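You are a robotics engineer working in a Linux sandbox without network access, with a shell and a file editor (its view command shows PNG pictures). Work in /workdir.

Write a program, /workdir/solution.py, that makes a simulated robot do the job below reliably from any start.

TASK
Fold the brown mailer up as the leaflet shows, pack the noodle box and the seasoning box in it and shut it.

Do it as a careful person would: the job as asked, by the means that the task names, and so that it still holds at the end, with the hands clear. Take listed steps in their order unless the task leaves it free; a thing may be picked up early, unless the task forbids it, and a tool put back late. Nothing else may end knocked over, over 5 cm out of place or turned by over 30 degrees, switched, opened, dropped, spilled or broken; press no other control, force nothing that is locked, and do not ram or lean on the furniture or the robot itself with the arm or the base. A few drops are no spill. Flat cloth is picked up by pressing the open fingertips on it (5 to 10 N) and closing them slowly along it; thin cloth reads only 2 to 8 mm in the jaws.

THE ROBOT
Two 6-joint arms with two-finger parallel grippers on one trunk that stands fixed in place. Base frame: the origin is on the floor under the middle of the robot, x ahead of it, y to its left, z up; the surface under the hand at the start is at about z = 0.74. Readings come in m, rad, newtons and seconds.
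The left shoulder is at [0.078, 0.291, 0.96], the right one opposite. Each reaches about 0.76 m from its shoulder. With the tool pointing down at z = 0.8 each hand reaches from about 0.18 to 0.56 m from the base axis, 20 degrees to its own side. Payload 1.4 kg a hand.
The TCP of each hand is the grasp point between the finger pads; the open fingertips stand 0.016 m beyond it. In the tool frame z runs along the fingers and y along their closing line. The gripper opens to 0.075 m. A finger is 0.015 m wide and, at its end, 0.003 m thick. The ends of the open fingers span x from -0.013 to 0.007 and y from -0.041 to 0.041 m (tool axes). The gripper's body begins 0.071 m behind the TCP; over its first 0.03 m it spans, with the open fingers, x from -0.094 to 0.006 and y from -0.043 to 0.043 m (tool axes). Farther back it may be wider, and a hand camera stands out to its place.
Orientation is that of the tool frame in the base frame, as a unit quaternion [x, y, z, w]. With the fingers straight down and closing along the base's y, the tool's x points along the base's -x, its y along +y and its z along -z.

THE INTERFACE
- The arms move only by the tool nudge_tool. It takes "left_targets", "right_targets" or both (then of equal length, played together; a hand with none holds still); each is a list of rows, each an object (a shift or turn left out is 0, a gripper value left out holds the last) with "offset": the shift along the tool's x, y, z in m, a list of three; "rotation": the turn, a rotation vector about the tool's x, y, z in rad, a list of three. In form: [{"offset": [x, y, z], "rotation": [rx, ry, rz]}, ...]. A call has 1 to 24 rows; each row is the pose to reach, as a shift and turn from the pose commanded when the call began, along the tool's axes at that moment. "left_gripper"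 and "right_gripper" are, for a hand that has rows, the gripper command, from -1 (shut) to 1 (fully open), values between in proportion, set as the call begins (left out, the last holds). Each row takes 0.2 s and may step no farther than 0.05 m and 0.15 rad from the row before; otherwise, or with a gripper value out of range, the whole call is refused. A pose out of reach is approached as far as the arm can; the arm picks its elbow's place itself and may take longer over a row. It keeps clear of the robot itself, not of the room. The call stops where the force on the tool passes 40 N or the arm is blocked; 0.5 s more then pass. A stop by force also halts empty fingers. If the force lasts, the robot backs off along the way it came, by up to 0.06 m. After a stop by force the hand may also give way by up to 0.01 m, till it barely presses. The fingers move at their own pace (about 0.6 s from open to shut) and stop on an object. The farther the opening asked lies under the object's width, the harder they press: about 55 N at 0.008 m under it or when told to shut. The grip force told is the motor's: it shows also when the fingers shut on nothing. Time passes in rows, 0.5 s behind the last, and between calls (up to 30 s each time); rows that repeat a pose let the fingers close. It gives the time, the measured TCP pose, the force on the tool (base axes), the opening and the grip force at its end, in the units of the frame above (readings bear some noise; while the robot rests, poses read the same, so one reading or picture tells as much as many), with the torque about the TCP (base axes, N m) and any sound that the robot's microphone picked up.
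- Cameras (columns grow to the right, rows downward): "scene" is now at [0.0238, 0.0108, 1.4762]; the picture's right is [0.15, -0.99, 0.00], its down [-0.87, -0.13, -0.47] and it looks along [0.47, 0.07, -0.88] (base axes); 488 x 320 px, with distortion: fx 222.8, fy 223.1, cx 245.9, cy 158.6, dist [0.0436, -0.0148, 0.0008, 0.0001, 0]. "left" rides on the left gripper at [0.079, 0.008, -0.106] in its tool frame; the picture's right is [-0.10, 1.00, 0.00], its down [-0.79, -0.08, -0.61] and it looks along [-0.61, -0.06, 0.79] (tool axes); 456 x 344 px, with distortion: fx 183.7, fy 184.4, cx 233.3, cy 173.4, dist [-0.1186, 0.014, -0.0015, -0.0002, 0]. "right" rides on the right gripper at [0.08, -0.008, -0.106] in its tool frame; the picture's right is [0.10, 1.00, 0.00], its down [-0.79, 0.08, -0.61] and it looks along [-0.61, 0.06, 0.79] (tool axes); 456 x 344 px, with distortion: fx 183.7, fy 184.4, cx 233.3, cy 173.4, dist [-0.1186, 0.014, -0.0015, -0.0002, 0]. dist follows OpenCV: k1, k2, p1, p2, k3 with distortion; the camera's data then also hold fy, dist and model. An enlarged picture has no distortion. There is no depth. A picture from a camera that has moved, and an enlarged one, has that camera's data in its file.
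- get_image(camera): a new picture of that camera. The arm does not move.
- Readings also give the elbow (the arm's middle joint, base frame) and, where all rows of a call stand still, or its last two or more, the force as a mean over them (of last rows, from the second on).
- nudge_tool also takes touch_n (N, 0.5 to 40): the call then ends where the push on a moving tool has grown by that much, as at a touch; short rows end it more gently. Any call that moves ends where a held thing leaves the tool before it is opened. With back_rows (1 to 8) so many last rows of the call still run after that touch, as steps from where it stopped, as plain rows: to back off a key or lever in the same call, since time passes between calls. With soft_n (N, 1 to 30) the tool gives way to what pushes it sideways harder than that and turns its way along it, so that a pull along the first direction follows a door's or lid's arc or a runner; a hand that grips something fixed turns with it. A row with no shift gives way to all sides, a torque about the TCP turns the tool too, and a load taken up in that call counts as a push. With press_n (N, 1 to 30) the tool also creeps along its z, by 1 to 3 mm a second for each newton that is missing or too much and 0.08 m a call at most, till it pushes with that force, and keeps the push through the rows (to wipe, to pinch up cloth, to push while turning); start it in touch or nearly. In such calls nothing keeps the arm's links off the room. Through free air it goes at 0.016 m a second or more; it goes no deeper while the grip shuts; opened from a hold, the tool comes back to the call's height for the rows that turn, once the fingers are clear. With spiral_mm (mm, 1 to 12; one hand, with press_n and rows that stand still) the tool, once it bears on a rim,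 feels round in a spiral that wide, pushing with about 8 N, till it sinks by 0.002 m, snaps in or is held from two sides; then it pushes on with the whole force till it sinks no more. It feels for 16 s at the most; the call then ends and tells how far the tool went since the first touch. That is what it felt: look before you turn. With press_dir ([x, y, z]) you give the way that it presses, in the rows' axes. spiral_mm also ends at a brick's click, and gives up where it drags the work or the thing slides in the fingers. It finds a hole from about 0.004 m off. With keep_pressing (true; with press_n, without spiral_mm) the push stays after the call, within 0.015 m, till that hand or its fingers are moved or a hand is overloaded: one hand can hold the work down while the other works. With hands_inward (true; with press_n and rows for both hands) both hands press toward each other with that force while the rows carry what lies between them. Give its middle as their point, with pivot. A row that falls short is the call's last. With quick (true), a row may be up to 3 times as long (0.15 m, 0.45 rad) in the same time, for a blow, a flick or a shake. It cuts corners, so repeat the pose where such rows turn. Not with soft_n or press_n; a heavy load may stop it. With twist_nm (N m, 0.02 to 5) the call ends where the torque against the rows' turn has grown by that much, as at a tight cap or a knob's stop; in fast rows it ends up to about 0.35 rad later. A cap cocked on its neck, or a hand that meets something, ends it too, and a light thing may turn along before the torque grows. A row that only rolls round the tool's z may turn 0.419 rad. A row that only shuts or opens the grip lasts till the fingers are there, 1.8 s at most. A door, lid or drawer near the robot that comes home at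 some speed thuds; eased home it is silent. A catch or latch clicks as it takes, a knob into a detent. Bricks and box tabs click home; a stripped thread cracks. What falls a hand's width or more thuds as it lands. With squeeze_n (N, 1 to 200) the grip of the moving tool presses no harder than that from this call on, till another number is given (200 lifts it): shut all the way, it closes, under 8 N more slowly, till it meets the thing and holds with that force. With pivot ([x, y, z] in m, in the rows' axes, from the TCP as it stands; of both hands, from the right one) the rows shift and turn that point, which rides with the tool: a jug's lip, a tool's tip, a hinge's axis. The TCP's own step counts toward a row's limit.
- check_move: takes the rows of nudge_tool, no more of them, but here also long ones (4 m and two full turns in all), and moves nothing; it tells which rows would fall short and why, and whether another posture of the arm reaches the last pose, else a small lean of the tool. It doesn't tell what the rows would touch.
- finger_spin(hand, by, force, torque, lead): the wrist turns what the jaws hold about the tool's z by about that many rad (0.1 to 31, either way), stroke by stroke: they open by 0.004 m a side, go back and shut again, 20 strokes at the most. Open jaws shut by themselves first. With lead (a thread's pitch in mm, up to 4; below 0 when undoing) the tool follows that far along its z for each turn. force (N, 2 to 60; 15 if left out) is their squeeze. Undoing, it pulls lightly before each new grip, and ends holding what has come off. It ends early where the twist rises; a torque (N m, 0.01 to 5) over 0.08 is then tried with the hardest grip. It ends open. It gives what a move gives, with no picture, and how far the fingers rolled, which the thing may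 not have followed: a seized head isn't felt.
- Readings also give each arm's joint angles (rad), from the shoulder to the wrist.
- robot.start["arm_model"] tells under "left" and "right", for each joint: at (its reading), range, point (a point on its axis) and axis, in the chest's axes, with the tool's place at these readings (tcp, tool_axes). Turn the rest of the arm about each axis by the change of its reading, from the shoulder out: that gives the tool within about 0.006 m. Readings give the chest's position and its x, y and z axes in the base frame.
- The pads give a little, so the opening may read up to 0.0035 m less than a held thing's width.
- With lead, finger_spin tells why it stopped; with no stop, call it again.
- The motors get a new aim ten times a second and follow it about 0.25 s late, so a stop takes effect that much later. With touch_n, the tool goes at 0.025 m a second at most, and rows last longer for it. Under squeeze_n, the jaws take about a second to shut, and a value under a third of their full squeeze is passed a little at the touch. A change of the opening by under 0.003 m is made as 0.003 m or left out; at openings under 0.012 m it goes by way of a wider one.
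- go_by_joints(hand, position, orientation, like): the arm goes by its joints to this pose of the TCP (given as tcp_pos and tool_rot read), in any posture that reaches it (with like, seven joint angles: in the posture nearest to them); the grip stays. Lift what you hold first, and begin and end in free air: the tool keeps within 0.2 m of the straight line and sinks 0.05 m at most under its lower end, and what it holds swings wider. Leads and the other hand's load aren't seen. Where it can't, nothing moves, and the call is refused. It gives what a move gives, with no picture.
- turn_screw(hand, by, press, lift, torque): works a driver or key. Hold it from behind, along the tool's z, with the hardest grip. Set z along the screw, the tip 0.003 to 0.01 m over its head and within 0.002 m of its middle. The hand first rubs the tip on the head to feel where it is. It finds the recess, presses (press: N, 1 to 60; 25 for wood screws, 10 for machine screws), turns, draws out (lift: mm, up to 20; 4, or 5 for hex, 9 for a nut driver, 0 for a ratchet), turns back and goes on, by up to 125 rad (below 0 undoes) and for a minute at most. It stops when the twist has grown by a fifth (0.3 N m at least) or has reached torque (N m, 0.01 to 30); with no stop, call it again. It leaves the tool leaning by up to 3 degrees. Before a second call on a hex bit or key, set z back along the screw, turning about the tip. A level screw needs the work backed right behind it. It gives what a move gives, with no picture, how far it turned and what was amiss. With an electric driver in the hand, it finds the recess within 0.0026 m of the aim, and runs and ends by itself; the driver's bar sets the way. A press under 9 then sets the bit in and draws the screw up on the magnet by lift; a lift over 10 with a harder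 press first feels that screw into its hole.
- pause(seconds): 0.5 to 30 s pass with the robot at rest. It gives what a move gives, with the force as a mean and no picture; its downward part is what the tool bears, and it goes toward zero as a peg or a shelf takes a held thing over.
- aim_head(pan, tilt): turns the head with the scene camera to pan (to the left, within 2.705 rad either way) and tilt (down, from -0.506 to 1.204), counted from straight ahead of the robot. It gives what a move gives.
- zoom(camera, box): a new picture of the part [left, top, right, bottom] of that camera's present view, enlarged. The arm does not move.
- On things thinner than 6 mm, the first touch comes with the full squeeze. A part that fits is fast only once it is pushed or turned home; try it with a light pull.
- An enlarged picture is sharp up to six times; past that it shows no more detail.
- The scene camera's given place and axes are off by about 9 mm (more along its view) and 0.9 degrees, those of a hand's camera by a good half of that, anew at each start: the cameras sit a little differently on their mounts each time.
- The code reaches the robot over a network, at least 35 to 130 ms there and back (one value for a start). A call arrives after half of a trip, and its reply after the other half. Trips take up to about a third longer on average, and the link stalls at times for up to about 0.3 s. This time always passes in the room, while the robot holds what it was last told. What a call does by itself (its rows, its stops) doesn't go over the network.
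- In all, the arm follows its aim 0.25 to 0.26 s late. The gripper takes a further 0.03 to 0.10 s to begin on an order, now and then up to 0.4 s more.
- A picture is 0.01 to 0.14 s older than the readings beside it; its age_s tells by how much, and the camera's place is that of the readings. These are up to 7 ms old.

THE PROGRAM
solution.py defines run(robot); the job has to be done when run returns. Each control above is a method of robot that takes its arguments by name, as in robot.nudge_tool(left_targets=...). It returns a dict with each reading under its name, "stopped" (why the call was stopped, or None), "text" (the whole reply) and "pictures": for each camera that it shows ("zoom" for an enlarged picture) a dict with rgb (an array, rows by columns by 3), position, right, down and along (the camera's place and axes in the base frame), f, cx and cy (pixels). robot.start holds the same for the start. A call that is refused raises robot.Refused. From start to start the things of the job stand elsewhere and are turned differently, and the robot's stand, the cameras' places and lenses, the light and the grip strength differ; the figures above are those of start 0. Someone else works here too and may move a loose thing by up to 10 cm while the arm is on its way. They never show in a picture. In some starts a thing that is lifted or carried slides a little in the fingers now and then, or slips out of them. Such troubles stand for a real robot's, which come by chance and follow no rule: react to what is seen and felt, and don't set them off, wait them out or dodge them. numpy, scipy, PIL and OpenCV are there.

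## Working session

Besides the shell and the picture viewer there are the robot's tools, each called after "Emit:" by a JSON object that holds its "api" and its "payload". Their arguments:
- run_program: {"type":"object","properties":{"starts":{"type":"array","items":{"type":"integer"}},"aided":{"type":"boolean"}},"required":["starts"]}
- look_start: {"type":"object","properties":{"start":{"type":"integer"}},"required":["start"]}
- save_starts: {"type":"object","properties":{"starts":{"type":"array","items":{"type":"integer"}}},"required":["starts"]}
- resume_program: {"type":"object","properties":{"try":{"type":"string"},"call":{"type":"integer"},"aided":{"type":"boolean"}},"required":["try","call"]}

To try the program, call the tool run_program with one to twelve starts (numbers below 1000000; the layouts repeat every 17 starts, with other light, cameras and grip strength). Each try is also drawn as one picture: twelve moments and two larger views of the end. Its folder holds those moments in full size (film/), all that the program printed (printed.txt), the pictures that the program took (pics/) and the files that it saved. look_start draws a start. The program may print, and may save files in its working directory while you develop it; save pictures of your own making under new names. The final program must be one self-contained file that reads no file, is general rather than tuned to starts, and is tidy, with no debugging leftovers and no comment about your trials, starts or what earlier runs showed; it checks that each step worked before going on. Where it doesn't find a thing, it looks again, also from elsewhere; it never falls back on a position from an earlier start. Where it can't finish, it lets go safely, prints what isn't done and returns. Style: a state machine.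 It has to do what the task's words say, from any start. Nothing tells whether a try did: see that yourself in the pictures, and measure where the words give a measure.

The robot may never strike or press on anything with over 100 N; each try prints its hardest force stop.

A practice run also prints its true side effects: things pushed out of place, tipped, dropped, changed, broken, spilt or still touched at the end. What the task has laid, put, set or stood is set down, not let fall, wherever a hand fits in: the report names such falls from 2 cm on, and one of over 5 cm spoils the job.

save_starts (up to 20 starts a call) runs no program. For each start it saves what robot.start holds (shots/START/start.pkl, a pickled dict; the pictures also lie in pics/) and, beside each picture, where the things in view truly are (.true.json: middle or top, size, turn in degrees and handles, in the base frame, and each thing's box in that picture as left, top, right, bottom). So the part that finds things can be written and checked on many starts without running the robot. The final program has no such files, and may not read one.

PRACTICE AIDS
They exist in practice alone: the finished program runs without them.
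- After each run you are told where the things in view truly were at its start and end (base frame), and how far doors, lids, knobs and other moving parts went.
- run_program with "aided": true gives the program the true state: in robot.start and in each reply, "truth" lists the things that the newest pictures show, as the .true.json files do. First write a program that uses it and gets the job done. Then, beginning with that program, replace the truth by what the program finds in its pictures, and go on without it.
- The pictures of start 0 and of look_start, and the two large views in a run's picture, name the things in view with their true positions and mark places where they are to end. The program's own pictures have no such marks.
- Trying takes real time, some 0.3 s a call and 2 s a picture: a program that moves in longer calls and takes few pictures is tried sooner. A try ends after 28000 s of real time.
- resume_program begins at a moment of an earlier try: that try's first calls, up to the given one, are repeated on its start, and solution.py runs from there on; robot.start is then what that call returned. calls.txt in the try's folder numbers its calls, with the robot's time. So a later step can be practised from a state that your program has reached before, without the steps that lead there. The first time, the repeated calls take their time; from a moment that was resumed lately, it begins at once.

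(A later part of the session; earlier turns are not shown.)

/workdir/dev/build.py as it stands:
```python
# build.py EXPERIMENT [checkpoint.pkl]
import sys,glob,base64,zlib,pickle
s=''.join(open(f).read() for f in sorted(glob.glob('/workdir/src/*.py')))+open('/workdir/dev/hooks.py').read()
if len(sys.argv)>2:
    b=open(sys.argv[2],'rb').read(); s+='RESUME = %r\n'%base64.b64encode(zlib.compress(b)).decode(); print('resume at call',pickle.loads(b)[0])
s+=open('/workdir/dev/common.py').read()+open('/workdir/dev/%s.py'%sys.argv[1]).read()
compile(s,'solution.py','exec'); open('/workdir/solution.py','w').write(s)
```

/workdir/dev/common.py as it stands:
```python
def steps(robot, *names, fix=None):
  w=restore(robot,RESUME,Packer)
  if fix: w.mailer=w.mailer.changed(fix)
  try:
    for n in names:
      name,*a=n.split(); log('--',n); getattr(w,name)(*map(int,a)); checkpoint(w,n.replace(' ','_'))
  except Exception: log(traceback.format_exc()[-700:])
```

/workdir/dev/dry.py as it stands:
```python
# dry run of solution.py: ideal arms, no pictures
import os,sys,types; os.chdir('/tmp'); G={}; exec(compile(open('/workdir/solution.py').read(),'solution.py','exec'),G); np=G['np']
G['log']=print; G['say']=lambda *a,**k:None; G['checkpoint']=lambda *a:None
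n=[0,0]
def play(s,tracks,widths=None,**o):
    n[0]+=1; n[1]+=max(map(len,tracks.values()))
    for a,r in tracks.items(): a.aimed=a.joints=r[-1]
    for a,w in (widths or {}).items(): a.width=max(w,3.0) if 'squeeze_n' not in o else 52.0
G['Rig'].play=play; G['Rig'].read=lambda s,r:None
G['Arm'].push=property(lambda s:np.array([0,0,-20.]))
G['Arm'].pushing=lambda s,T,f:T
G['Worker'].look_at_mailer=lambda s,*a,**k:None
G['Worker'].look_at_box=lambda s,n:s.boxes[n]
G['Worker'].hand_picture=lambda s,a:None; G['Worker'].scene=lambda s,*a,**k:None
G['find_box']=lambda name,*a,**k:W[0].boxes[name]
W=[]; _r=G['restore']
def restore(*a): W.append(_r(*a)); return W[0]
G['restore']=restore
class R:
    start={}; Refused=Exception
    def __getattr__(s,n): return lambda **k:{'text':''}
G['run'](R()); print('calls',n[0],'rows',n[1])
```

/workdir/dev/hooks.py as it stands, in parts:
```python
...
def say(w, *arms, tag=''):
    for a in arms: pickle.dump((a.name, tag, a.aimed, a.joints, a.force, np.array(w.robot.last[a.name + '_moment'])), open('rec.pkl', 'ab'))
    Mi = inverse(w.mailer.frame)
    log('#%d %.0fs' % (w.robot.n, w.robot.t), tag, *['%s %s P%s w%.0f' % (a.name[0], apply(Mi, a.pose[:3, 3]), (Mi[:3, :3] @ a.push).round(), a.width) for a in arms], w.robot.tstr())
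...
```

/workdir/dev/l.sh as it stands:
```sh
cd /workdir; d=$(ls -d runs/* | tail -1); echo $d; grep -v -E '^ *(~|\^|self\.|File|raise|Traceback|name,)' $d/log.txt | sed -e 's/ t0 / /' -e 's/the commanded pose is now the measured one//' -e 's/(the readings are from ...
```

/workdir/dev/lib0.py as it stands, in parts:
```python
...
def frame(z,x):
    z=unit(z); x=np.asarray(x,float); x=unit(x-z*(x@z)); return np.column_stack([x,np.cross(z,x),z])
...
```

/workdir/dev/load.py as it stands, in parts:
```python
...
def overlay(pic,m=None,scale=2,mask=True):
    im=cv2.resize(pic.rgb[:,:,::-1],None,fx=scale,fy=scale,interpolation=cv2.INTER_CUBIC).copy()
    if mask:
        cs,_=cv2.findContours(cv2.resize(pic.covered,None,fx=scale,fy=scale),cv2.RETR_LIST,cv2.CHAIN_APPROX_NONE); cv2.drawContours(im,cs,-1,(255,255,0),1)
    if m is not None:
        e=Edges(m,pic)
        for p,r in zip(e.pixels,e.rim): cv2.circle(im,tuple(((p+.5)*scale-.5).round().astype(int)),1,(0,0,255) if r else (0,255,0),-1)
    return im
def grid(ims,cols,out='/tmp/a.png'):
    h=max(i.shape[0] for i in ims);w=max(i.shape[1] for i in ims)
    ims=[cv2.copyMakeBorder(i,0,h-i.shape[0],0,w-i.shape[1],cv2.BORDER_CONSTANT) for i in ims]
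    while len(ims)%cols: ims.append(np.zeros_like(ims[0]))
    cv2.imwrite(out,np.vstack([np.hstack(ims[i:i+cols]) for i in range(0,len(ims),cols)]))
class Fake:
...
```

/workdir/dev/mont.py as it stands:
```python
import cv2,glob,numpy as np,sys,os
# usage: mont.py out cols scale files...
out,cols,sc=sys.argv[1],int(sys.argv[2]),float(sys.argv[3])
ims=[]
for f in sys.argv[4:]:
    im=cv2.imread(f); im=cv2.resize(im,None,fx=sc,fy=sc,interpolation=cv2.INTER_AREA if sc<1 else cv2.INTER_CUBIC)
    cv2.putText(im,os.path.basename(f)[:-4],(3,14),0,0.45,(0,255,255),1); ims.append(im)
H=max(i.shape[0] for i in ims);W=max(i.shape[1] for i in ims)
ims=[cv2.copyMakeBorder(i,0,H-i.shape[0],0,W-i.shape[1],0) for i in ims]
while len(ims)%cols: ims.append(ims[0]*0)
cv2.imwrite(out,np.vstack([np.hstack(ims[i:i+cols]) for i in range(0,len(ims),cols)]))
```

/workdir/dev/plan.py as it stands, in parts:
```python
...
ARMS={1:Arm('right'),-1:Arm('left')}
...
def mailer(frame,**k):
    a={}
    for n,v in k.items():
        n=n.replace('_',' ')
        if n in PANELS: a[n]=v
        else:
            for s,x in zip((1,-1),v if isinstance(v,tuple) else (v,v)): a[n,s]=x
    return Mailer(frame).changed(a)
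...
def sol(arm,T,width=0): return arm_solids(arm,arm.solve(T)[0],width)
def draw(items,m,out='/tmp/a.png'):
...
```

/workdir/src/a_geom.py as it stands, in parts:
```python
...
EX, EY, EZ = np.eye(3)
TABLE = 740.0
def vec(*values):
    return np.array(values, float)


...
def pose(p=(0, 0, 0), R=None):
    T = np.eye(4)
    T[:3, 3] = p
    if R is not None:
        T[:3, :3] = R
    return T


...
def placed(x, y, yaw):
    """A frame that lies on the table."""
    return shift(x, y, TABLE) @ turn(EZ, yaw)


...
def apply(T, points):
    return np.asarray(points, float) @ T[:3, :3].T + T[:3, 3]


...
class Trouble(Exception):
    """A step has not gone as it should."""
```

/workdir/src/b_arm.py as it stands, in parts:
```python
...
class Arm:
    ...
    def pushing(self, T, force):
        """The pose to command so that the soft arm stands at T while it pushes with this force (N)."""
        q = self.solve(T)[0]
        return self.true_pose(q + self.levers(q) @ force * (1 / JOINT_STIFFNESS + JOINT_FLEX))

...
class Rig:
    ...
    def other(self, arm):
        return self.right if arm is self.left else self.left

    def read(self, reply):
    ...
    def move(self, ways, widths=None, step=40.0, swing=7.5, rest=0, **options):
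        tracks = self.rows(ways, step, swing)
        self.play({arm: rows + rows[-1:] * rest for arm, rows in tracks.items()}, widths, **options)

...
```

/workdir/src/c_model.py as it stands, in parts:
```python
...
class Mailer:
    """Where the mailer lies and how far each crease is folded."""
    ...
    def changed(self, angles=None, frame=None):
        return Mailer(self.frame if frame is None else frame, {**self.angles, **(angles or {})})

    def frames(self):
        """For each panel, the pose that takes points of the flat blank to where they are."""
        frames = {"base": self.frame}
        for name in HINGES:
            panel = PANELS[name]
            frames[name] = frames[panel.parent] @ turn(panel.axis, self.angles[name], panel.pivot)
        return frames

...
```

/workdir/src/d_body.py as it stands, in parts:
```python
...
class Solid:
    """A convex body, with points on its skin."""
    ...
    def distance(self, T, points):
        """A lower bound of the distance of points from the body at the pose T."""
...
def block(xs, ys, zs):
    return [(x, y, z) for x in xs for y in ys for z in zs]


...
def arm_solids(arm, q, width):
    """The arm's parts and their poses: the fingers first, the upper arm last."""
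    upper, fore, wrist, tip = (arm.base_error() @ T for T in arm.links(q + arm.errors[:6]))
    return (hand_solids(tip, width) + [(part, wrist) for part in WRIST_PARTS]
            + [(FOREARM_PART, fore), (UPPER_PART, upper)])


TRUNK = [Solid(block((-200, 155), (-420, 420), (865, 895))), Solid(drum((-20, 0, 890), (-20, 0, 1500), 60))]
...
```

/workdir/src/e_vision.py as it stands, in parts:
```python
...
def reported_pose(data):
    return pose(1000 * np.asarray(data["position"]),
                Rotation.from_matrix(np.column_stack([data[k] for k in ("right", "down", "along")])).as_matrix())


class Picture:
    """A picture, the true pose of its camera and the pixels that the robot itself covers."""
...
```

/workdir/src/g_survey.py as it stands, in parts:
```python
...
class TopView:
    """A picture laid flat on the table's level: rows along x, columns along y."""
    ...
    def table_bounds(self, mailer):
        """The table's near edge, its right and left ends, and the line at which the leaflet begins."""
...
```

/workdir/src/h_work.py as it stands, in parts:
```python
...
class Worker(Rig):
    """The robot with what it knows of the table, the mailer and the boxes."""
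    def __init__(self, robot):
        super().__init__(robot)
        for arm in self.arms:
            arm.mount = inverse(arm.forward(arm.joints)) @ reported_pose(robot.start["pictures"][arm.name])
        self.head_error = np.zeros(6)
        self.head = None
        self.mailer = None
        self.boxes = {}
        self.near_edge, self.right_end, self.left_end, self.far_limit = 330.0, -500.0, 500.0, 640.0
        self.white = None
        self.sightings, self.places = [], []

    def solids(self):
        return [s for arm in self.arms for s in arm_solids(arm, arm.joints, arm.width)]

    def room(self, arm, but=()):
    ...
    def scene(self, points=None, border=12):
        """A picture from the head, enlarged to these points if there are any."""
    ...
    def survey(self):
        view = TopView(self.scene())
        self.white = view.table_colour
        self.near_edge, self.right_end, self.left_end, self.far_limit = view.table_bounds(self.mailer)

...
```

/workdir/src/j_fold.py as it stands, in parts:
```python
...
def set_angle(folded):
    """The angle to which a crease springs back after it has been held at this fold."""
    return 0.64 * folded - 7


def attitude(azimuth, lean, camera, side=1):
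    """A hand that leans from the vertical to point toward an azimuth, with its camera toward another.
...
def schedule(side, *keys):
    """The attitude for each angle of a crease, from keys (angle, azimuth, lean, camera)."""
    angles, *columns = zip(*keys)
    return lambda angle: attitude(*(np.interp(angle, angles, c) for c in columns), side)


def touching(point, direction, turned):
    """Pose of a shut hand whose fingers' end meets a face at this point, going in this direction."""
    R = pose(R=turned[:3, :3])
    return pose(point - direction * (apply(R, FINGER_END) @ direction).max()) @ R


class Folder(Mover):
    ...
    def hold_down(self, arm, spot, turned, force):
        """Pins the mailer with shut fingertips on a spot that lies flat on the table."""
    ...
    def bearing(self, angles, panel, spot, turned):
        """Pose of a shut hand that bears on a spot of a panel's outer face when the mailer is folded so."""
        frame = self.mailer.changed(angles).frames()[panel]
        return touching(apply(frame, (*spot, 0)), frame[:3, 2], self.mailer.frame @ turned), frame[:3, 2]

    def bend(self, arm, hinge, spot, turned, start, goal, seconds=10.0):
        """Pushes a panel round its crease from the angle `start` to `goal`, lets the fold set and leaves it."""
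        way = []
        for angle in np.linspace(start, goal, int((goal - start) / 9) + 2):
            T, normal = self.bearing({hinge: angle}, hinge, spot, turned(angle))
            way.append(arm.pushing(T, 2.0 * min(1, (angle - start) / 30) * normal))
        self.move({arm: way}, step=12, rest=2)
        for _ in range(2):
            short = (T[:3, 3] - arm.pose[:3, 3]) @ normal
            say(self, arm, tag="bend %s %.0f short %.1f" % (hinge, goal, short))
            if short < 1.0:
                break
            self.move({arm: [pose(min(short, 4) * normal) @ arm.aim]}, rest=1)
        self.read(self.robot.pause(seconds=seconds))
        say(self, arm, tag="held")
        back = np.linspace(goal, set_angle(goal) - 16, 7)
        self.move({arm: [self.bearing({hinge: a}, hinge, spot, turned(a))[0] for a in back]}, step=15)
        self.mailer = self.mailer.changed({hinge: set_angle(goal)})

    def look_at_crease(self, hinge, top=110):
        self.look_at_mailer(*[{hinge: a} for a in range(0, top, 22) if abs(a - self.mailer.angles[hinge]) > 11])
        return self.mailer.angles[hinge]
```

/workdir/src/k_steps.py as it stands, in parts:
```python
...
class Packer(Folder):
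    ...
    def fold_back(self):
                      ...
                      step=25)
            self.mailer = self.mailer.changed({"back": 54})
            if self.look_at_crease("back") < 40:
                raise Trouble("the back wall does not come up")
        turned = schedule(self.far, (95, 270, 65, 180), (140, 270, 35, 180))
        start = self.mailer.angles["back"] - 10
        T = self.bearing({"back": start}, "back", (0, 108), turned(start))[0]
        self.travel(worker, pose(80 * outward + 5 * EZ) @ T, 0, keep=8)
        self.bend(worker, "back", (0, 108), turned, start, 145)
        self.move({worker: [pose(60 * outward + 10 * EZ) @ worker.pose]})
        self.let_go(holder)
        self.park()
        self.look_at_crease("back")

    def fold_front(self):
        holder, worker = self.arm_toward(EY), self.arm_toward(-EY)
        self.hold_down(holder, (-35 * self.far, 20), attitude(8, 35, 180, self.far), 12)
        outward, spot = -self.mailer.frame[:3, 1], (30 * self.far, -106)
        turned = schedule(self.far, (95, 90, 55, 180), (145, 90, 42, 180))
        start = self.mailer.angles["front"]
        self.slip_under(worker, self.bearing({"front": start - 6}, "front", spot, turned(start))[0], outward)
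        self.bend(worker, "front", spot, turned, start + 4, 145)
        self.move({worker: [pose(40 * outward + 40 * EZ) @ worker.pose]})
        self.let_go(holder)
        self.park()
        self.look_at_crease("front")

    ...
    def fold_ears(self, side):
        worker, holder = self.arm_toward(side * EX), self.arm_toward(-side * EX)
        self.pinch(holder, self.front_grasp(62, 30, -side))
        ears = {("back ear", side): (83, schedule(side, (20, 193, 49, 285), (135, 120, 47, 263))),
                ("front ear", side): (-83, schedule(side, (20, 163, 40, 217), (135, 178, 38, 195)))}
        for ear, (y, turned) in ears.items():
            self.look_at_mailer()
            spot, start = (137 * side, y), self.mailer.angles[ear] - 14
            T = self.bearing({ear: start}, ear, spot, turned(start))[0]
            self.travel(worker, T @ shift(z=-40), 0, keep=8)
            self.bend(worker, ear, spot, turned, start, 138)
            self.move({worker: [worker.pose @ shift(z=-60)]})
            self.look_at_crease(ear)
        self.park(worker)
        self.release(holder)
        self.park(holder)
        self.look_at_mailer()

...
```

```bash
cd /workdir && python3 - <<'EOF'
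s=open('src/j_fold.py').read()
a=s.index('    def bend(self'); b=s.index('    def look_at_crease')
s=s[:a]+'''    def bend(self, arm, hinge, spot, turned, start, goal, seconds=3.0):
        """Pushes a panel round its crease from the angle `start` to `goal`, lets the fold set and leaves it."""
        way = []
        for angle in np.linspace(start, goal, int((goal - start) / 9) + 2):
            T, normal = self.bearing({hinge: angle}, hinge, spot, turned(angle))
            force = np.interp(angle, (start, start + 30), (0, 2))
            if hinge in ("front", "back"):
                force = np.interp(angle, (start, start + 20, 134, 146), (0, 3, 4, 9))
            way.append(arm.pushing(T, force * normal))
        self.move({arm: way}, step=12, rest=2)
        for _ in range(3):
            short = (T[:3, 3] - arm.pose[:3, 3]) @ normal
            say(self, arm, tag="bend %s %.0f short %.1f" % (hinge, goal, short))
            if short < 1.0 or arm.push @ normal > 18:
                break
            self.move({arm: [pose(min(short, 4) * normal) @ arm.aim]}, rest=1)
        self.read(self.robot.pause(seconds=seconds))
        say(self, arm, tag="held")
        back = np.linspace(goal, set_angle(goal) - 16, 7)
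        self.move({arm: [self.bearing({hinge: a}, hinge, spot, turned(a))[0] for a in back]}, step=15)
        self.mailer = self.mailer.changed({hinge: set_angle(goal)})

'''+s[b:]
open('src/j_fold.py','w').write(s)
s=open('src/k_steps.py').read()
s=s.replace('''self.bend(worker, "back", (0, 108), turned, start, 145)''','''self.bend(worker, "back", (0, 108), turned, start, 149)''')
s=s.replace('''self.hold_down(holder, (-35 * self.far, 20), attitude(8, 35, 180, self.far), 12)
        outward, spot = -self.mailer.frame[:3, 1], (30 * self.far, -106)
        turned = schedule(self.far, (95, 90, 55, 180), (145, 90, 42, 180))''','''self.hold_down(holder, (-24 * self.far, 25), attitude(28, 28, 180, self.far), 15)
        outward, spot = -self.mailer.frame[:3, 1], (-24 * self.far, -106)
        turned = schedule(self.far, (40, 90, 55, 180), (100, 90, 60, 180))''')
s=s.replace("start + 4, 145)","start + 4, 149)")
s=s.replace("(135, 120, 47, 263)","(145, 110, 47, 250)").replace("(135, 178, 38, 195)","(145, 188, 38, 195)").replace("turned, start, 138)","turned, start, 147)")
open('src/k_steps.py','w').write(s)
EOF
cat > dev/x6.py <<'EOF'
def run(robot): steps(robot,'fold_back','fold_front','face_front','fold_ears 1','fold_ears -1','right_back -1','lift_side 1','raise_side 1')
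EOF
python3 dev/build.py x6 runs/029_start0/ck_lift_front.pkl && python3 dev/dry.py
```

```text
resume at call 141
-- fold_back
-- fold_front
-- face_front
-- fold_ears 1
-- fold_ears -1
-- right_back -1
-- lift_side 1
-- raise_side 1
calls 83 rows 871
```

Emit:
{"api": "resume_program", "payload": {"try": "029_start0", "call": 141, "aided": true}}

```text
start 0: the program ran to its end; ended at 402 s after 43 calls; force stops 0; side effects: none; picture: runs/036_start0/film.png
truly, at the start (base frame, m): brown mailer middle [0.408, -0.043, 0.741], turned -27.0 degrees; noodle box middle [0.5, 0.472, 0.751], turned 47.0 degrees; brown mailer inside top [0.41, -0.039, 0.743], turned -27.0 degrees; seasoning box middle [0.326, -0.277, 0.749], turned 115.0 degrees; brown mailer front wall middle [0.367, -0.123, 0.741], turned to 0.0 degrees (shut 90.0, open 0.0); brown mailer left front ear middle [0.26, -0.066, 0.741], turned to -0.0 degrees (shut 90.0, open 0.0); brown mailer left outer wall middle [0.293, 0.017, 0.741], turned to -0.0 degrees (shut 90.0, open 0.0); brown mailer left back ear middle [0.342, 0.092, 0.741], turned to 0.0 degrees (shut 90.0, open 0.0); brown mailer left lid wing middle [0.393, 0.168, 0.741], turned to 0.0 degrees (shut 90.0, open 0.0); brown mailer left wall top middle [0.262, 0.033, 0.741], turned to -0.0 degrees (shut 90.0, open 0.0); brown mailer left inner wall middle [0.231, 0.049, 0.741], turned to -0.0 degrees (shut 90.0, open 0.0); brown mailer right front ear middle [0.475, -0.178, 0.741], turned to -0.0 degrees (shut 90.0, open 0.0); brown mailer back wall middle [0.45, 0.038, 0.741], turned to -0.0 degrees (shut 90.0, open 0.0); brown mailer right outer wall middle [0.524, -0.103, 0.741], turned to -0.0 degrees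 (shut 90.0, open 0.0); brown mailer lid middle [0.491, 0.117, 0.741], turned to -0.0 degrees (shut 90.0, open 0.0); brown mailer right wall top middle [0.554, -0.119, 0.741], turned to 0.0 degrees (shut 90.0, open 0.0)
truly, at the end (base frame, m): brown mailer middle [0.39, -0.014, 0.741], turned -3.0 degrees; noodle box middle [0.464, 0.47, 0.751], turned 1.0 degrees; brown mailer inside top [0.39, -0.01, 0.743], turned -3.0 degrees; seasoning box middle [0.32, -0.453, 0.749], turned 180.0 degrees; brown mailer left front ear middle [0.265, -0.073, 0.771], turned to -6.8 degrees (shut 90.0, open 0.0); brown mailer front wall middle [0.386, -0.076, 0.772], turned to 82.9 degrees (shut 90.0, open 0.0); brown mailer left outer wall middle [0.26, -0.006, 0.742], turned to 0.7 degrees (shut 90.0, open 0.0); brown mailer left lid wing middle [0.284, 0.067, 0.862], turned to 1.2 degrees (shut 90.0, open 0.0); brown mailer lid middle [0.394, 0.062, 0.861], turned to 0.3 degrees (shut 90.0, open 0.0); brown mailer left wall top middle [0.225, -0.004, 0.742], turned to -0.1 degrees (shut 90.0, open 0.0); brown mailer back wall middle [0.393, 0.05, 0.773], turned to 82.1 degrees (shut 90.0, open 0.0); brown mailer left back ear middle [0.273, 0.062, 0.771], turned to -12.3 degrees (shut 90.0, open 0.0); brown mailer tuck flap middle [0.394, 0.061, 0.945], turned to 23.6 degrees (shut 90.0, open 0.0); brown mailer left inner wall middle [0.191, -0.003, 0.743], turned to -0.1 degrees (shut 90.0, open 0.0); brown mailer right lid wing middle [0.504, 0.055, 0.862], turned to 0.2 degrees (shut 90.0, open 0.0)
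truly, parts that move: brown mailer front wall turns from 90 (shut) to 0 (open) degrees: 0 at the start, 0 to 143.6 on the way, 82.9 at the end; brown mailer left front ear turns from 90 (shut) to 0 (open) degrees: -0 at the start, -19.7 to 1.3 on the way, -6.8 at the end; brown mailer left outer wall turns from 90 (shut) to 0 (open) degrees: -0 at the start, -0 to 2.2 on the way, 0.7 at the end; brown mailer left back ear turns from 90 (shut) to 0 (open) degrees: 0 at the start, -28.2 to 1.8 on the way, -12.3 at the end; brown mailer left lid wing turns from 90 (shut) to 0 (open) degrees: 0 at the start, 0 to 1.4 on the way, 1.2 at the end; brown mailer left wall top turns from 90 (shut) to 0 (open) degrees: -0 at the start, -0.1 to -0 on the way, -0.1 at the end; brown mailer left inner wall turns from 90 (shut) to 0 (open) degrees: -0 at the start, -0.1 to -0 on the way, -0.1 at the end; brown mailer right front ear turns from 90 (shut) to 0 (open) degrees: -0 at the start, -19.7 to 0.1 on the way, -6.8 at the end
```

```bash
cd /workdir && bash dev/l.sh '[LR]w' | grep -v -E "checkpoint|beside|under|let go"
```

```text
runs/036_start0
-- fold_back
 look#143 0.76 n232 off[3 2] -0.4 F=21/24
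#144 298s hold r [-5.5 -32.4 5 ] P[1 2 -17] w0 M[389, -17, 741] y-3.0 F=19 Lbe=1 Lfe=1
#149 312s raise l [-4.5 -35 191.7] P[1 -2 -2] w0 M[389, -17, 741] y-3.0 B=104 F=18 Lbe=1 Lfe=1 Lid=10 T=31
 look#152 0.77 n222 off[3 2] -0.0 B=54/54
#154 328s bend back 149 short 3.5 l [-1.2 14.1 34.5] P[-1 -5 -13] w0 M[389, -17, 741] y-3.0 B=143 F=18 Lbe=-17 Lfe=1 Rbe=-17 T=25
#155 329s bend back 149 short 0.2 l [-1.2 12 32 ] P[-1 -5 -13] w0 M[389, -17, 741] y-3.0 B=146 F=18 Lbe=-26 Lfe=1 Rbe=-26 T=25
#156 333s held l [-1 11.6 31.5] P[-1 -5 -12] w0 M[389, -17, 741] y-3.0 B=147 F=18 Lbe=-28 Lfe=1 Rbe=-28 T=24
 look#163 0.74 n234 off[3 1] 0.0 B=83/84 Rbe=0/-12 Lbe=1/-12
-- fold_front
 look#165 0.65 n124 off[4 1] 0.0 Rbe=0/-12 Lbe=1/-12
#166 359s hold l [-28.7 27 3.7] P[1 0 -15] w0 M[389, -16, 741] y-3.0 B=84 F=18 Lbe=-12 Lfe=1 Rbe=-12
#170 370s bend front 149 short 1.5 r [-27.5 -22.6 28.6] P[1 9 -9] w0 M[390, -14, 741] y-3.0 B=82 F=141 Lbe=-12 Lfe=-13 Rbe=-12 Rfe=-13
#171 371s bend front 149 short 0.2 r [-27.8 -21.8 27.5] P[2 9 -9] w0 M[390, -14, 741] y-3.0 B=82 F=143 Lbe=-12 Lfe=-17 Rbe=-12 Rfe=-17
#172 374s held r [-27.7 -21.3 27.2] P[1 8 -8] w0 M[390, -14, 741] y-3.0 B=82 F=144 Lbe=-12 Lfe=-20 Rbe=-12 Rfe=-20
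 look#180 0.72 n239 off[3 2] -0.2 F=83/83 Rbe=0/-12 Lbe=2/-12
-- face_front
 look#183 0.40 n49 off[2 2] -0.3 Rbe=0/-12 Lbe=2/-12
<run_path>.Trouble: the mailer is not to be seen
```

```bash
cd /workdir && cat > dev/lk.py <<'EOF'
# lk.py RUN call... : overlays of the logged looks (model before the fit)
exec(open('/workdir/dev/load.py').read())
def looks(run):
    f=open(glob.glob(f'/workdir/runs/{run}*/looks.pkl')[0],'rb'); out=[]
    while True:
        try: out.append(pickle.load(f))
        except EOFError: return out
def pics(L):
    P=[]
    for d in L[1]:
        p=Picture(d,d['eye']); p.covered=d['covered']; P.append(p)
    return P
if __name__=='__main__' and len(sys.argv)>2:
    ims=[]
    for L in looks(sys.argv[1]):
        if str(L[0]) in sys.argv[2:]:
            for p in pics(L): ims.append(overlay(p,Mailer(L[2],L[3]),1.5))
    grid(ims,2)
EOF
python3 dev/lk.py 036 180 183
```

```text
(no output)
```

View /tmp/a.png

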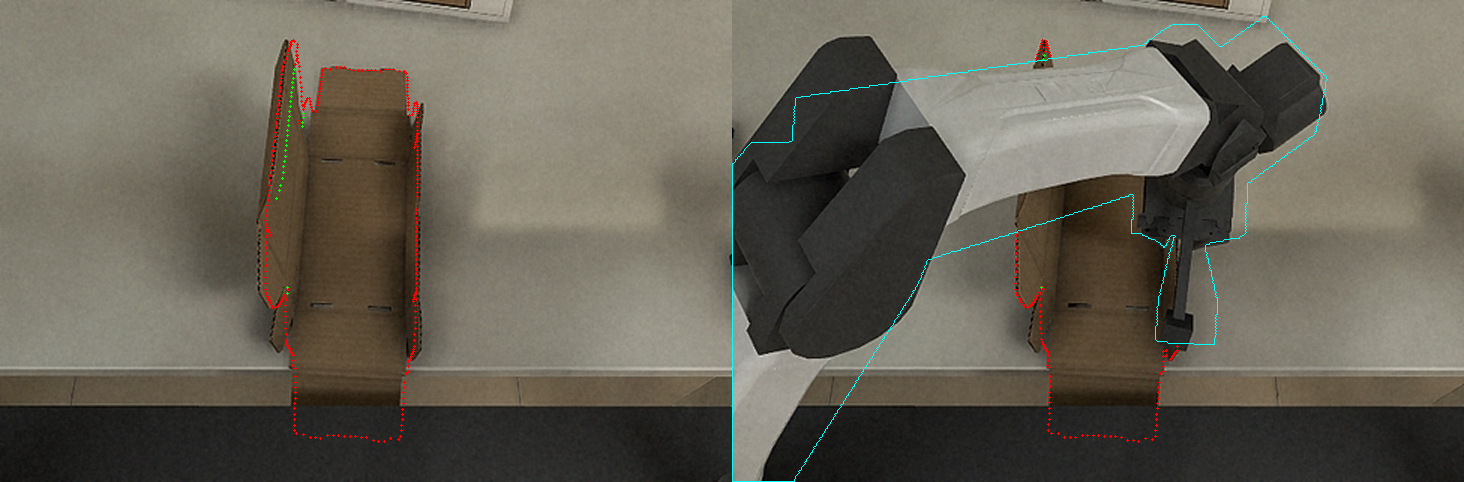

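```bash
cd /workdir && python3 - <<'EOF'
s=open('src/h_work.py').read()
s=s.replace("""        return [s for arm in self.arms for s in arm_solids(arm, arm.joints, arm.width)]
""","""        \"\"\"What hides the mailer or its outline: the robot, and the floor before the table.\"\"\"
        floor = Solid(block((60, self.near_edge + 5), (-700, 700), (TABLE - 1, TABLE)))
        return ([s for arm in self.arms for s in arm_solids(arm, arm.joints, arm.width)]
                + [(floor, np.eye(4)), (TRUNK[0], np.eye(4))])
""")
s=s.replace("= 330.0, -500.0, 500.0, 640.0","= 100.0, -500.0, 500.0, 640.0")
s=s.replace("""        view = TopView(self.scene())
        self.white""","""        self.near_edge = 100.0
        view = TopView(self.scene())
        self.white""")
open('src/h_work.py','w').write(s)
s=open('src/j_fold.py').read()
s=s.replace("""        self.mailer = self.mailer.changed({hinge: set_angle(goal)})
""","""        self.mailer = self.mailer.changed({hinge: set_angle(goal)})
        if hinge in ("front", "back"):
            self.mailer = self.mailer.changed({(hinge + " ear", side): -11 for side in (1, -1)})
""")
open('src/j_fold.py','w').write(s)
s=open('src/k_steps.py').read()
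s=s.replace("turned, start, 149)","turned, start, 150, 25)").replace("start + 4, 149)","start + 4, 153, 25)")
open('src/k_steps.py','w').write(s)
EOF
cat > /tmp/t.py <<'EOF'
exec(open('/workdir/dev/load.py').read())
for i in range(0,17,2):
    w=Worker(Fake(i)); d=Fake(i).start['pictures']['scene']
    p=Picture(d,reported_pose(d),w.solids()); p0=Picture(d,reported_pose(d),w.solids()[:-2])
    m=Mailer(placed(400,0,0)); print(i,TopView(p).table_bounds(m),TopView(p0).table_bounds(m))
EOF
python3 /tmp/t.py | sed 's/np.float64//g'
```

```text
0 ((255.0), (-580.0), (745.0), (715.0)) ((255.0), (-580.0), (745.0), (715.0))
2 ((280.0), (-610.0), (745.0), (620.0)) ((280.0), (-610.0), (745.0), (620.0))
4 ((335.0), (-565.0), (495.0), (845.0)) ((335.0), (-565.0), (495.0), (845.0))
6 ((240.0), (-745.0), (610.0), (580.0)) ((240.0), (-745.0), (610.0), (580.0))
8 ((295.0), (-745.0), (615.0), (815.0)) ((295.0), (-745.0), (615.0), (815.0))
10 ((220.0), (-745.0), (745.0), (660.0)) ((220.0), (-745.0), (745.0), (660.0))
12 ((335.0), (-555.0), (745.0), (865.0)) ((335.0), (-555.0), (745.0), (865.0))
14 ((230.0), (-745.0), (745.0), (620.0)) ((230.0), (-745.0), (745.0), (620.0))
16 ((290.0), (-730.0), (645.0), (755.0)) ((290.0), (-730.0), (645.0), (755.0))
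```

```bash
cd /workdir && python3 dev/build.py x6 runs/029_start0/ck_lift_front.pkl
```

```text
resume at call 141
```

Emit:
{"api": "resume_program", "payload": {"try": "029_start0", "call": 141, "aided": true}}

```text
start 0: the program ran to its end; ended at 392 s after 29 calls; force stops 1, the hardest at 40 N; side effects: kit box is still touched; kit box front is still touched; picture: runs/037_start0/film.png
truly, at the start (base frame, m): brown mailer middle [0.408, -0.043, 0.741], turned -27.0 degrees; noodle box middle [0.5, 0.472, 0.751], turned 47.0 degrees; brown mailer inside top [0.41, -0.039, 0.743], turned -27.0 degrees; seasoning box middle [0.326, -0.277, 0.749], turned 115.0 degrees; brown mailer front wall middle [0.367, -0.123, 0.741], turned to 0.0 degrees (shut 90.0, open 0.0); brown mailer left front ear middle [0.26, -0.066, 0.741], turned to -0.0 degrees (shut 90.0, open 0.0); brown mailer left outer wall middle [0.293, 0.017, 0.741], turned to -0.0 degrees (shut 90.0, open 0.0); brown mailer left back ear middle [0.342, 0.092, 0.741], turned to 0.0 degrees (shut 90.0, open 0.0); brown mailer left lid wing middle [0.393, 0.168, 0.741], turned to 0.0 degrees (shut 90.0, open 0.0); brown mailer left wall top middle [0.262, 0.033, 0.741], turned to -0.0 degrees (shut 90.0, open 0.0); brown mailer left inner wall middle [0.231, 0.049, 0.741], turned to -0.0 degrees (shut 90.0, open 0.0); brown mailer right front ear middle [0.475, -0.178, 0.741], turned to -0.0 degrees (shut 90.0, open 0.0); brown mailer back wall middle [0.45, 0.038, 0.741], turned to -0.0 degrees (shut 90.0, open 0.0); brown mailer right outer wall middle [0.524, -0.103, 0.741], turned to -0.0 degrees (shut 90.0, open 0.0); brown mailer lid middle [0.491, 0.117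, 0.741], turned to -0.0 degrees (shut 90.0, open 0.0); brown mailer right wall top middle [0.554, -0.119, 0.741], turned to 0.0 degrees (shut 90.0, open 0.0)
truly, at the end (base frame, m): brown mailer middle [0.39, -0.012, 0.741], turned -4.0 degrees; noodle box middle [0.464, 0.47, 0.751], turned 1.0 degrees; seasoning box middle [0.32, -0.453, 0.749], turned 180.0 degrees; brown mailer front wall middle [0.388, -0.048, 0.764], turned to 135.0 degrees (shut 90.0, open 0.0); brown mailer back wall middle [0.394, 0.049, 0.773], turned to 87.0 degrees (shut 90.0, open 0.0); brown mailer left outer wall middle [0.26, -0.004, 0.742], turned to 0.8 degrees (shut 90.0, open 0.0); brown mailer left back ear middle [0.275, 0.065, 0.771], turned to -18.6 degrees (shut 90.0, open 0.0); brown mailer left front ear middle [0.267, -0.043, 0.764], turned to -2.8 degrees (shut 90.0, open 0.0); brown mailer lid middle [0.394, 0.053, 0.862], turned to 0.3 degrees (shut 90.0, open 0.0); brown mailer left wall top middle [0.226, -0.001, 0.742], turned to -0.1 degrees (shut 90.0, open 0.0); brown mailer left lid wing middle [0.284, 0.06, 0.862], turned to 1.2 degrees (shut 90.0, open 0.0); brown mailer right front ear middle [0.509, -0.058, 0.764], turned to -2.8 degrees (shut 90.0, open 0.0); brown mailer left inner wall middle [0.191, 0.001, 0.743], turned to -0.1 degrees (shut 90.0, open 0.0); brown mailer right lid wing middle [0.504, 0.047, 0.862], turned to 0.2 degrees (shut 90.0, open 0.0); brown mailer tuck flap middle [0.394, 0.047, 0.945], turned to 22.2 degrees (shut 90.0, open 0.0); brown mailer right inner wall middle [0.589, -0.024, 0.742], turned to -0.3 degrees (shut 90.0, open 0.0)
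truly, parts that move: brown mailer front wall turns from 90 (shut) to 0 (open) degrees: 0 at the start, 0 to 135 on the way, 135 at the end; brown mailer left front ear turns from 90 (shut) to 0 (open) degrees: -0 at the start, -3 to 1.3 on the way, -2.8 at the end; brown mailer left outer wall turns from 90 (shut) to 0 (open) degrees: -0 at the start, -0 to 0.8 on the way, 0.8 at the end; brown mailer left back ear turns from 90 (shut) to 0 (open) degrees: 0 at the start, -36.6 to 1.3 on the way, -18.6 at the end; brown mailer left lid wing turns from 90 (shut) to 0 (open) degrees: 0 at the start, 0 to 1.3 on the way, 1.2 at the end; brown mailer left wall top turns from 90 (shut) to 0 (open) degrees: -0 at the start, -0.1 to -0 on the way, -0.1 at the end; brown mailer left inner wall turns from 90 (shut) to 0 (open) degrees: -0 at the start, -0.1 to -0 on the way, -0.1 at the end; brown mailer right front ear turns from 90 (shut) to 0 (open) degrees: -0 at the start, -3 to -0 on the way, -2.8 at the end
```

```bash
cd /workdir && bash dev/l.sh '[LR]w' | grep -v -E "checkpoint|beside|under|let go| bend|^--" | sed -e 's/M\[[^]]*\]//'
```

```text
runs/037_start0
 look#143 0.86 n216 off[3 2] -0.4 F=21/24
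#144 298s hold r [-5.4 -32.5 5 ] P[0 2 -18] w0  y-3.0 F=19 Lbe=1 Lfe=1
#149 313s raise l [-5.5 -34.2 191.7] P[2 -3 -2] w0  y-3.0 B=104 F=18 Lbe=1 Lfe=1 Lid=10 T=31
 look#152 0.90 n209 off[3 1] -0.1 B=54/54
#156 355s held l [-0.4 10.1 30.6] P[-0 -4 -12] w0  y-3.0 B=149 F=18 Lbe=-37 Lfe=1 Lid=-2 Rbe=-37 T=22
 look#163 0.88 n227 off[3 2] -0.2 B=88/89 Rbe=-11/-19
 look#165 0.91 n134 off[3 2] -0.2 Rbe=-11/-19
#166 382s hold l [-28.7 26.9 3.8] P[1 0 -16] w0  y-3.0 B=89 F=18 Lbe=-19 Lfe=1 Rbe=-19
 !! #170 stopped in row 17 (left hand): the force on the tool passed its limit at 40 N 
<run_path>.Trouble: a move was cut short: stopped in row 17 (left hand): the force on the tool passed its limit at 40 N 
```

```bash
cd /workdir && ls runs/037_start0/film; python3 - <<'EOF'
import cv2,glob
f=sorted(glob.glob('/workdir/runs/037_start0/film/*'))
print([cv2.imread(x).shape for x in f[-3:]])
EOF
```

```text
00_291s.png
01_291s.png
02_311s.png
03_311s.png
04_328s.png
05_328s.png
06_355s.png
07_355s.png
08_379s.png
09_379s.png
10_392s.png
11_392s.png
[(400, 640, 3), (400, 640, 3), (400, 640, 3)]
```

View /workdir/runs/037_start0/film.png

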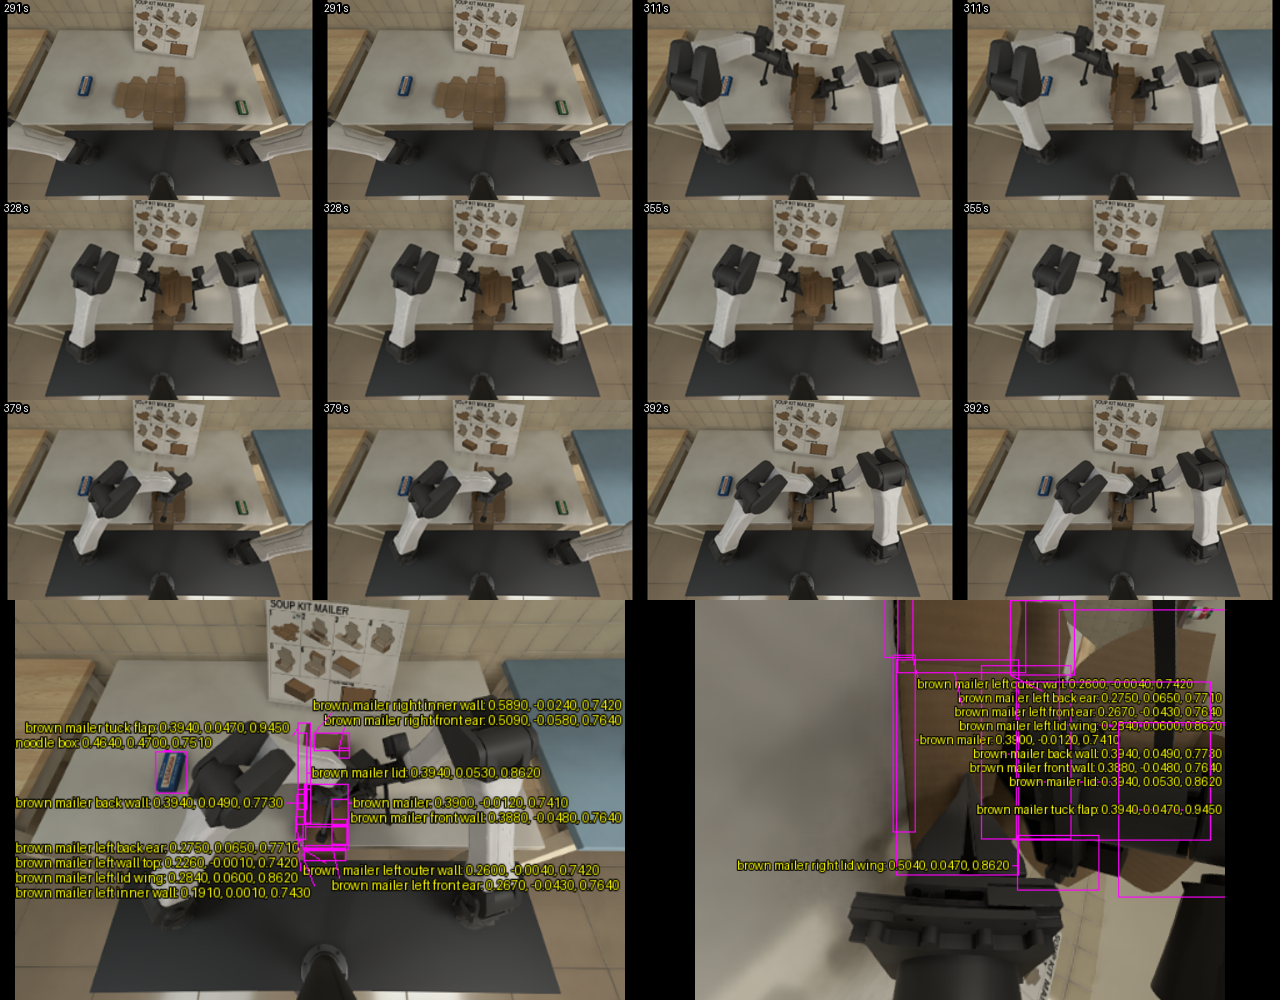

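```bash
cd /workdir && python3 - <<'EOF'
import cv2
im=cv2.imread('/workdir/runs/037_start0/film/11_392s.png')[110:290,230:470]
cv2.imwrite('/tmp/a.png',cv2.convertScaleAbs(cv2.resize(im,None,fx=4,fy=4,interpolation=cv2.INTER_CUBIC),alpha=1.8))
EOF
cat > /tmp/p2.py <<'EOF'
exec(open('/workdir/dev/plan.py').read())
F=placed(390,0,0); H,W=ARMS[-1],ARMS[1]
Th=F@touching(vec(-24,25,3),-EZ,attitude(28,28,180)); S=sol(H,Th)
for a in (120,135,153):
    m=mailer(F,back=87,front=a,flap=24); fr=m.frames()['front']
    T=touching(apply(fr,(-24,-106,0)),fr[:3,2],F@attitude(90,60,180))
    Sw=sol(W,T)
    d=[(round(min(s.distance(Fs,apply(Fo,o.skin)),o.distance(Fo,apply(Fs,s.skin)))),i,j) for i,(s,Fs) in enumerate(S) for j,(o,Fo) in enumerate(Sw)]
    print(a,sorted(d)[:4],T[:3,3]-F[:3,3])
cv2.imwrite('/tmp/b.png',draw([S,Sw],m))
EOF
python3 /tmp/p2.py
```

```text
120 [(19, 4, 0), (19, 4, 1), (22, 7, 4), (23, 4, 2)] [-24.   -36.8   42.95]
135 [(20, 4, 1), (20, 4, 4), (23, 7, 4), (25, 3, 0)] [-24.   -27.38  36.34]
153 [(15, 4, 4), (19, 4, 1), (21, 3, 0), (22, 2, 0)] [-24.   -18.55  25.63]
```

View /tmp/a.png

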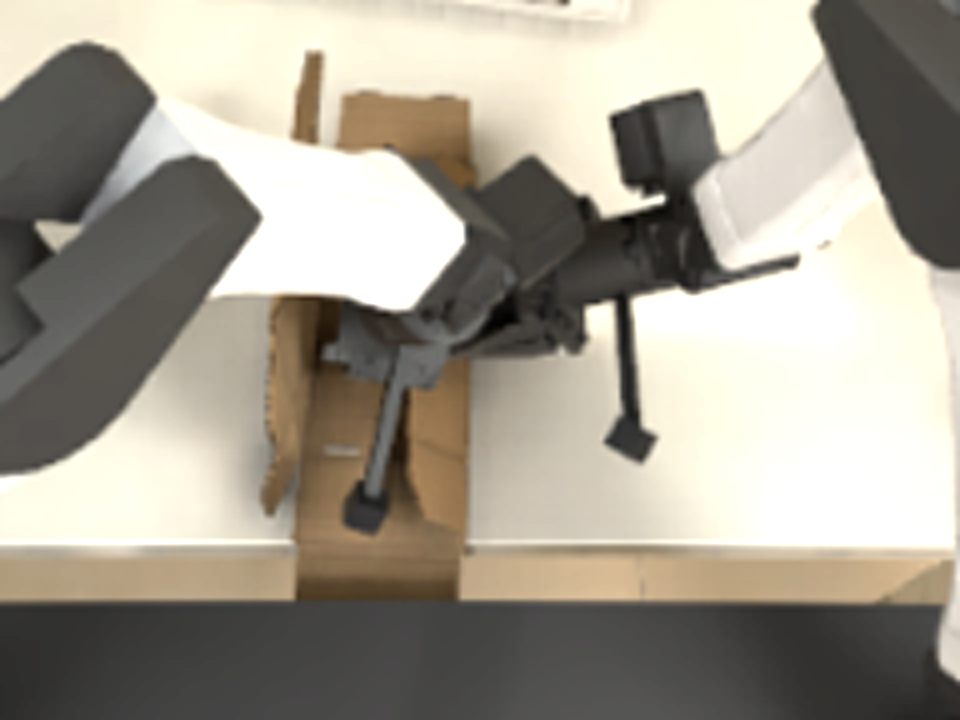

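```bash
cd /workdir && cat > dev/x7.py <<'EOF'
def bend(self, arm, hinge, spot, turned, start, goal, seconds=3.0):
    o=self.other(arm)
    for angles in (np.linspace(start,100,9),[110],[118],[124],[130],[135],[140]):
        way=[]
        for a in angles:
            T,n=self.bearing({hinge:a},hinge,spot,turned(a)); way.append(arm.pushing(T,3*n))
        self.move({arm:way},step=12,rest=1); say(self,arm,o,tag='%d %s %s'%(a,arm.force,o.force))
    self.robot.get_image(camera='left'); self.robot.get_image(camera='right')
    raise Trouble('x')
Packer.bend=bend
def run(robot): steps(robot,'fold_front')
EOF
python3 dev/build.py x7 runs/037_start0/ck_fold_back.pkl
```

```text
resume at call 163
```

Emit:
{"api": "resume_program", "payload": {"try": "037_start0", "call": 163, "aided": true}}

```text
start 0: the program ran to its end; ended at 398 s after 15 calls; force stops 0; side effects: kit box is still touched; kit box front is still touched; picture: runs/038_start0/film.png
truly, at the start (base frame, m): brown mailer middle [0.408, -0.043, 0.741], turned -27.0 degrees; noodle box middle [0.5, 0.472, 0.751], turned 47.0 degrees; brown mailer inside top [0.41, -0.039, 0.743], turned -27.0 degrees; seasoning box middle [0.326, -0.277, 0.749], turned 115.0 degrees; brown mailer front wall middle [0.367, -0.123, 0.741], turned to 0.0 degrees (shut 90.0, open 0.0); brown mailer left front ear middle [0.26, -0.066, 0.741], turned to -0.0 degrees (shut 90.0, open 0.0); brown mailer left outer wall middle [0.293, 0.017, 0.741], turned to -0.0 degrees (shut 90.0, open 0.0); brown mailer left back ear middle [0.342, 0.092, 0.741], turned to 0.0 degrees (shut 90.0, open 0.0); brown mailer left lid wing middle [0.393, 0.168, 0.741], turned to 0.0 degrees (shut 90.0,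 open 0.0); brown mailer left wall top middle [0.262, 0.033, 0.741], turned to -0.0 degrees (shut 90.0, open 0.0); brown mailer left inner wall middle [0.231, 0.049, 0.741], turned to -0.0 degrees (shut 90.0, open 0.0); brown mailer right front ear middle [0.475, -0.178, 0.741], turned to -0.0 degrees (shut 90.0, open 0.0); brown mailer back wall middle [0.45, 0.038, 0.741], turned to -0.0 degrees (shut 90.0, open 0.0); brown mailer right outer wall middle [0.524, -0.103, 0.741], turned to -0.0 degrees (shut 90.0, open 0.0); brown mailer lid middle [0.491, 0.117, 0.741], turned to -0.0 degrees (shut 90.0, open 0.0); brown mailer right wall top middle [0.554, -0.119, 0.741], turned to 0.0 degrees (shut 90.0, open 0.0)
truly, at the end (base frame, m): brown mailer middle [0.389, -0.017, 0.741], turned -3.0 degrees; noodle box middle [0.464, 0.47, 0.751], turned 1.0 degrees; brown mailer inside top [0.39, -0.013, 0.743], turned -3.0 degrees; seasoning box middle [0.32, -0.453, 0.749], turned 180.0 degrees; brown mailer front wall middle [0.387, -0.053, 0.763], turned to 135.6 degrees (shut 90.0, open 0.0); brown mailer back wall middle [0.393, 0.043, 0.773], turned to 88.9 degrees (shut 90.0, open 0.0); brown mailer left back ear middle [0.273, 0.058, 0.771], turned to -18.6 degrees (shut 90.0, open 0.0); brown mailer left outer wall middle [0.26, -0.01, 0.741], turned to 0.0 degrees (shut 90.0, open 0.0); brown mailer left front ear middle [0.266, -0.048, 0.763], turned to -2.2 degrees (shut 90.0, open 0.0); brown mailer lid middle [0.393, 0.044, 0.862], turned to 0.3 degrees (shut 90.0, open 0.0); brown mailer left wall top middle [0.225, -0.008, 0.742], turned to -0.0 degrees (shut 90.0, open 0.0); brown mailer left lid wing middle [0.283, 0.05, 0.863], turned to 1.2 degrees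 (shut 90.0, open 0.0); brown mailer right front ear middle [0.508, -0.061, 0.763], turned to -2.2 degrees (shut 90.0, open 0.0); brown mailer left inner wall middle [0.191, -0.006, 0.741], turned to -0.0 degrees (shut 90.0, open 0.0); brown mailer right lid wing middle [0.503, 0.038, 0.863], turned to 0.2 degrees (shut 90.0, open 0.0); brown mailer tuck flap middle [0.392, 0.035, 0.945], turned to 22.2 degrees (shut 90.0, open 0.0)
truly, parts that move: brown mailer front wall turns from 90 (shut) to 0 (open) degrees: 0 at the start, 0 to 135.6 on the way, 135.6 at the end; brown mailer left front ear turns from 90 (shut) to 0 (open) degrees: -0 at the start, -2.2 to 1.3 on the way, -2.2 at the end; brown mailer left outer wall turns from 90 (shut) to 0 (open) degrees: -0 at the start, -0 to 0.6 on the way, 0 at the end; brown mailer left back ear turns from 90 (shut) to 0 (open) degrees: 0 at the start, -36.6 to 1.3 on the way, -18.6 at the end; brown mailer left lid wing turns from 90 (shut) to 0 (open) degrees: 0 at the start, 0 to 1.3 on the way, 1.2 at the end; brown mailer left wall top turns from 90 (shut) to 0 (open) degrees: -0 at the start, -0 to -0 on the way, -0 at the end; brown mailer left inner wall turns from 90 (shut) to 0 (open) degrees: -0 at the start, -0 to -0 on the way, -0 at the end; brown mailer right front ear turns from 90 (shut) to 0 (open) degrees: -0 at the start, -2.2 to -0 on the way, -2.2 at the end
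```

```bash
cd /workdir && bash dev/l.sh '[LR]w\|[LR]be' | grep -v -E "checkpoint|beside|under|let go| bend|^--"; d=$(ls -d runs/* | tail -1); python3 dev/mont.py /tmp/m1.png 2 1.5 $(ls $d/pics/*left.png $d/pics/*right.png | sort | tail -2)
```

```text
runs/038_start0
 look#165 0.90 n132 off[3 2] -0.2/-19
#166 382s hold l [-28.1 26.5 3.7] P[1 0 -15] w0 M[389, -17, 741] y-3.0 B=89 F=18 Lfe=1
#170 391s 100 [-0.3 -5.4 2.1] [-1.4 -1.1 18.1] r [-24.2 -58 43.2] P[1 6 2] w0 l [-28.1 26.6 3.8] P[1 0 -15] w0 M[389, -17, 741] y-3.0 B=89 F=91 Lfe=1
#171 392s 110 [-1.4 -5.2 3.7] [-0.8 -1.6 18.9] r [-25.6 -48.8 42 ] P[0 6 -0] w0 l [-28.1 26.6 3.8] P[1 0 -15] w0 M[389, -17, 741] y-3.0 B=89 F=103 Lfe=1
#172 393s 118 [-3 -5.4 4 ] [-1.5 -1.1 16.7] r [-26.1 -41 41.4] P[1 6 -1] w0 l [-28.1 26.6 3.8] P[1 0 -15] w0 M[389, -17, 741] y-3.0 B=89 F=113 Lfe=1
#173 394s 124 [-2.8 -4.6 5.1] [-0.9 -2.2 18.9] r [-26 -35.8 39.7] P[1 4 -1] w0 l [-28.1 26.7 3.8] P[0 0 -15] w0 M[389, -17, 741] y-3.0 B=89 F=120 Lfe=1
#174 395s 130 [1.2 -5 3 ] [-0.9 -2.7 16.9] r [-26.2 -31.8 37.6] P[1 4 -1] w0 l [-28.1 26.7 3.8] P[0 0 -15] w0 M[389, -17, 741] y-3.0 B=89 F=126
#175 396s 135 [-3 -4.4 3.9] [-0.3 -0.9 17.2] r [-26 -28.5 35.3] P[0 3 -2] w0 l [-28.1 26.7 3.8] P[0 0 -15] w0 M[389, -17, 741] y-3.0 B=89 F=131
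#176 397s 140 [-3.5 -5.5 5.6] [-0.8 -1.8 16.9] r [-26.3 -26.1 33.1] P[1 5 -4] w0 l [-28.1 26.7 3.8] P[0 0 -15] w0 M[389, -17, 741] y-3.0 B=89 F=136 Lfe=-2 Rfe=-2
<run_path>.Trouble: x
```

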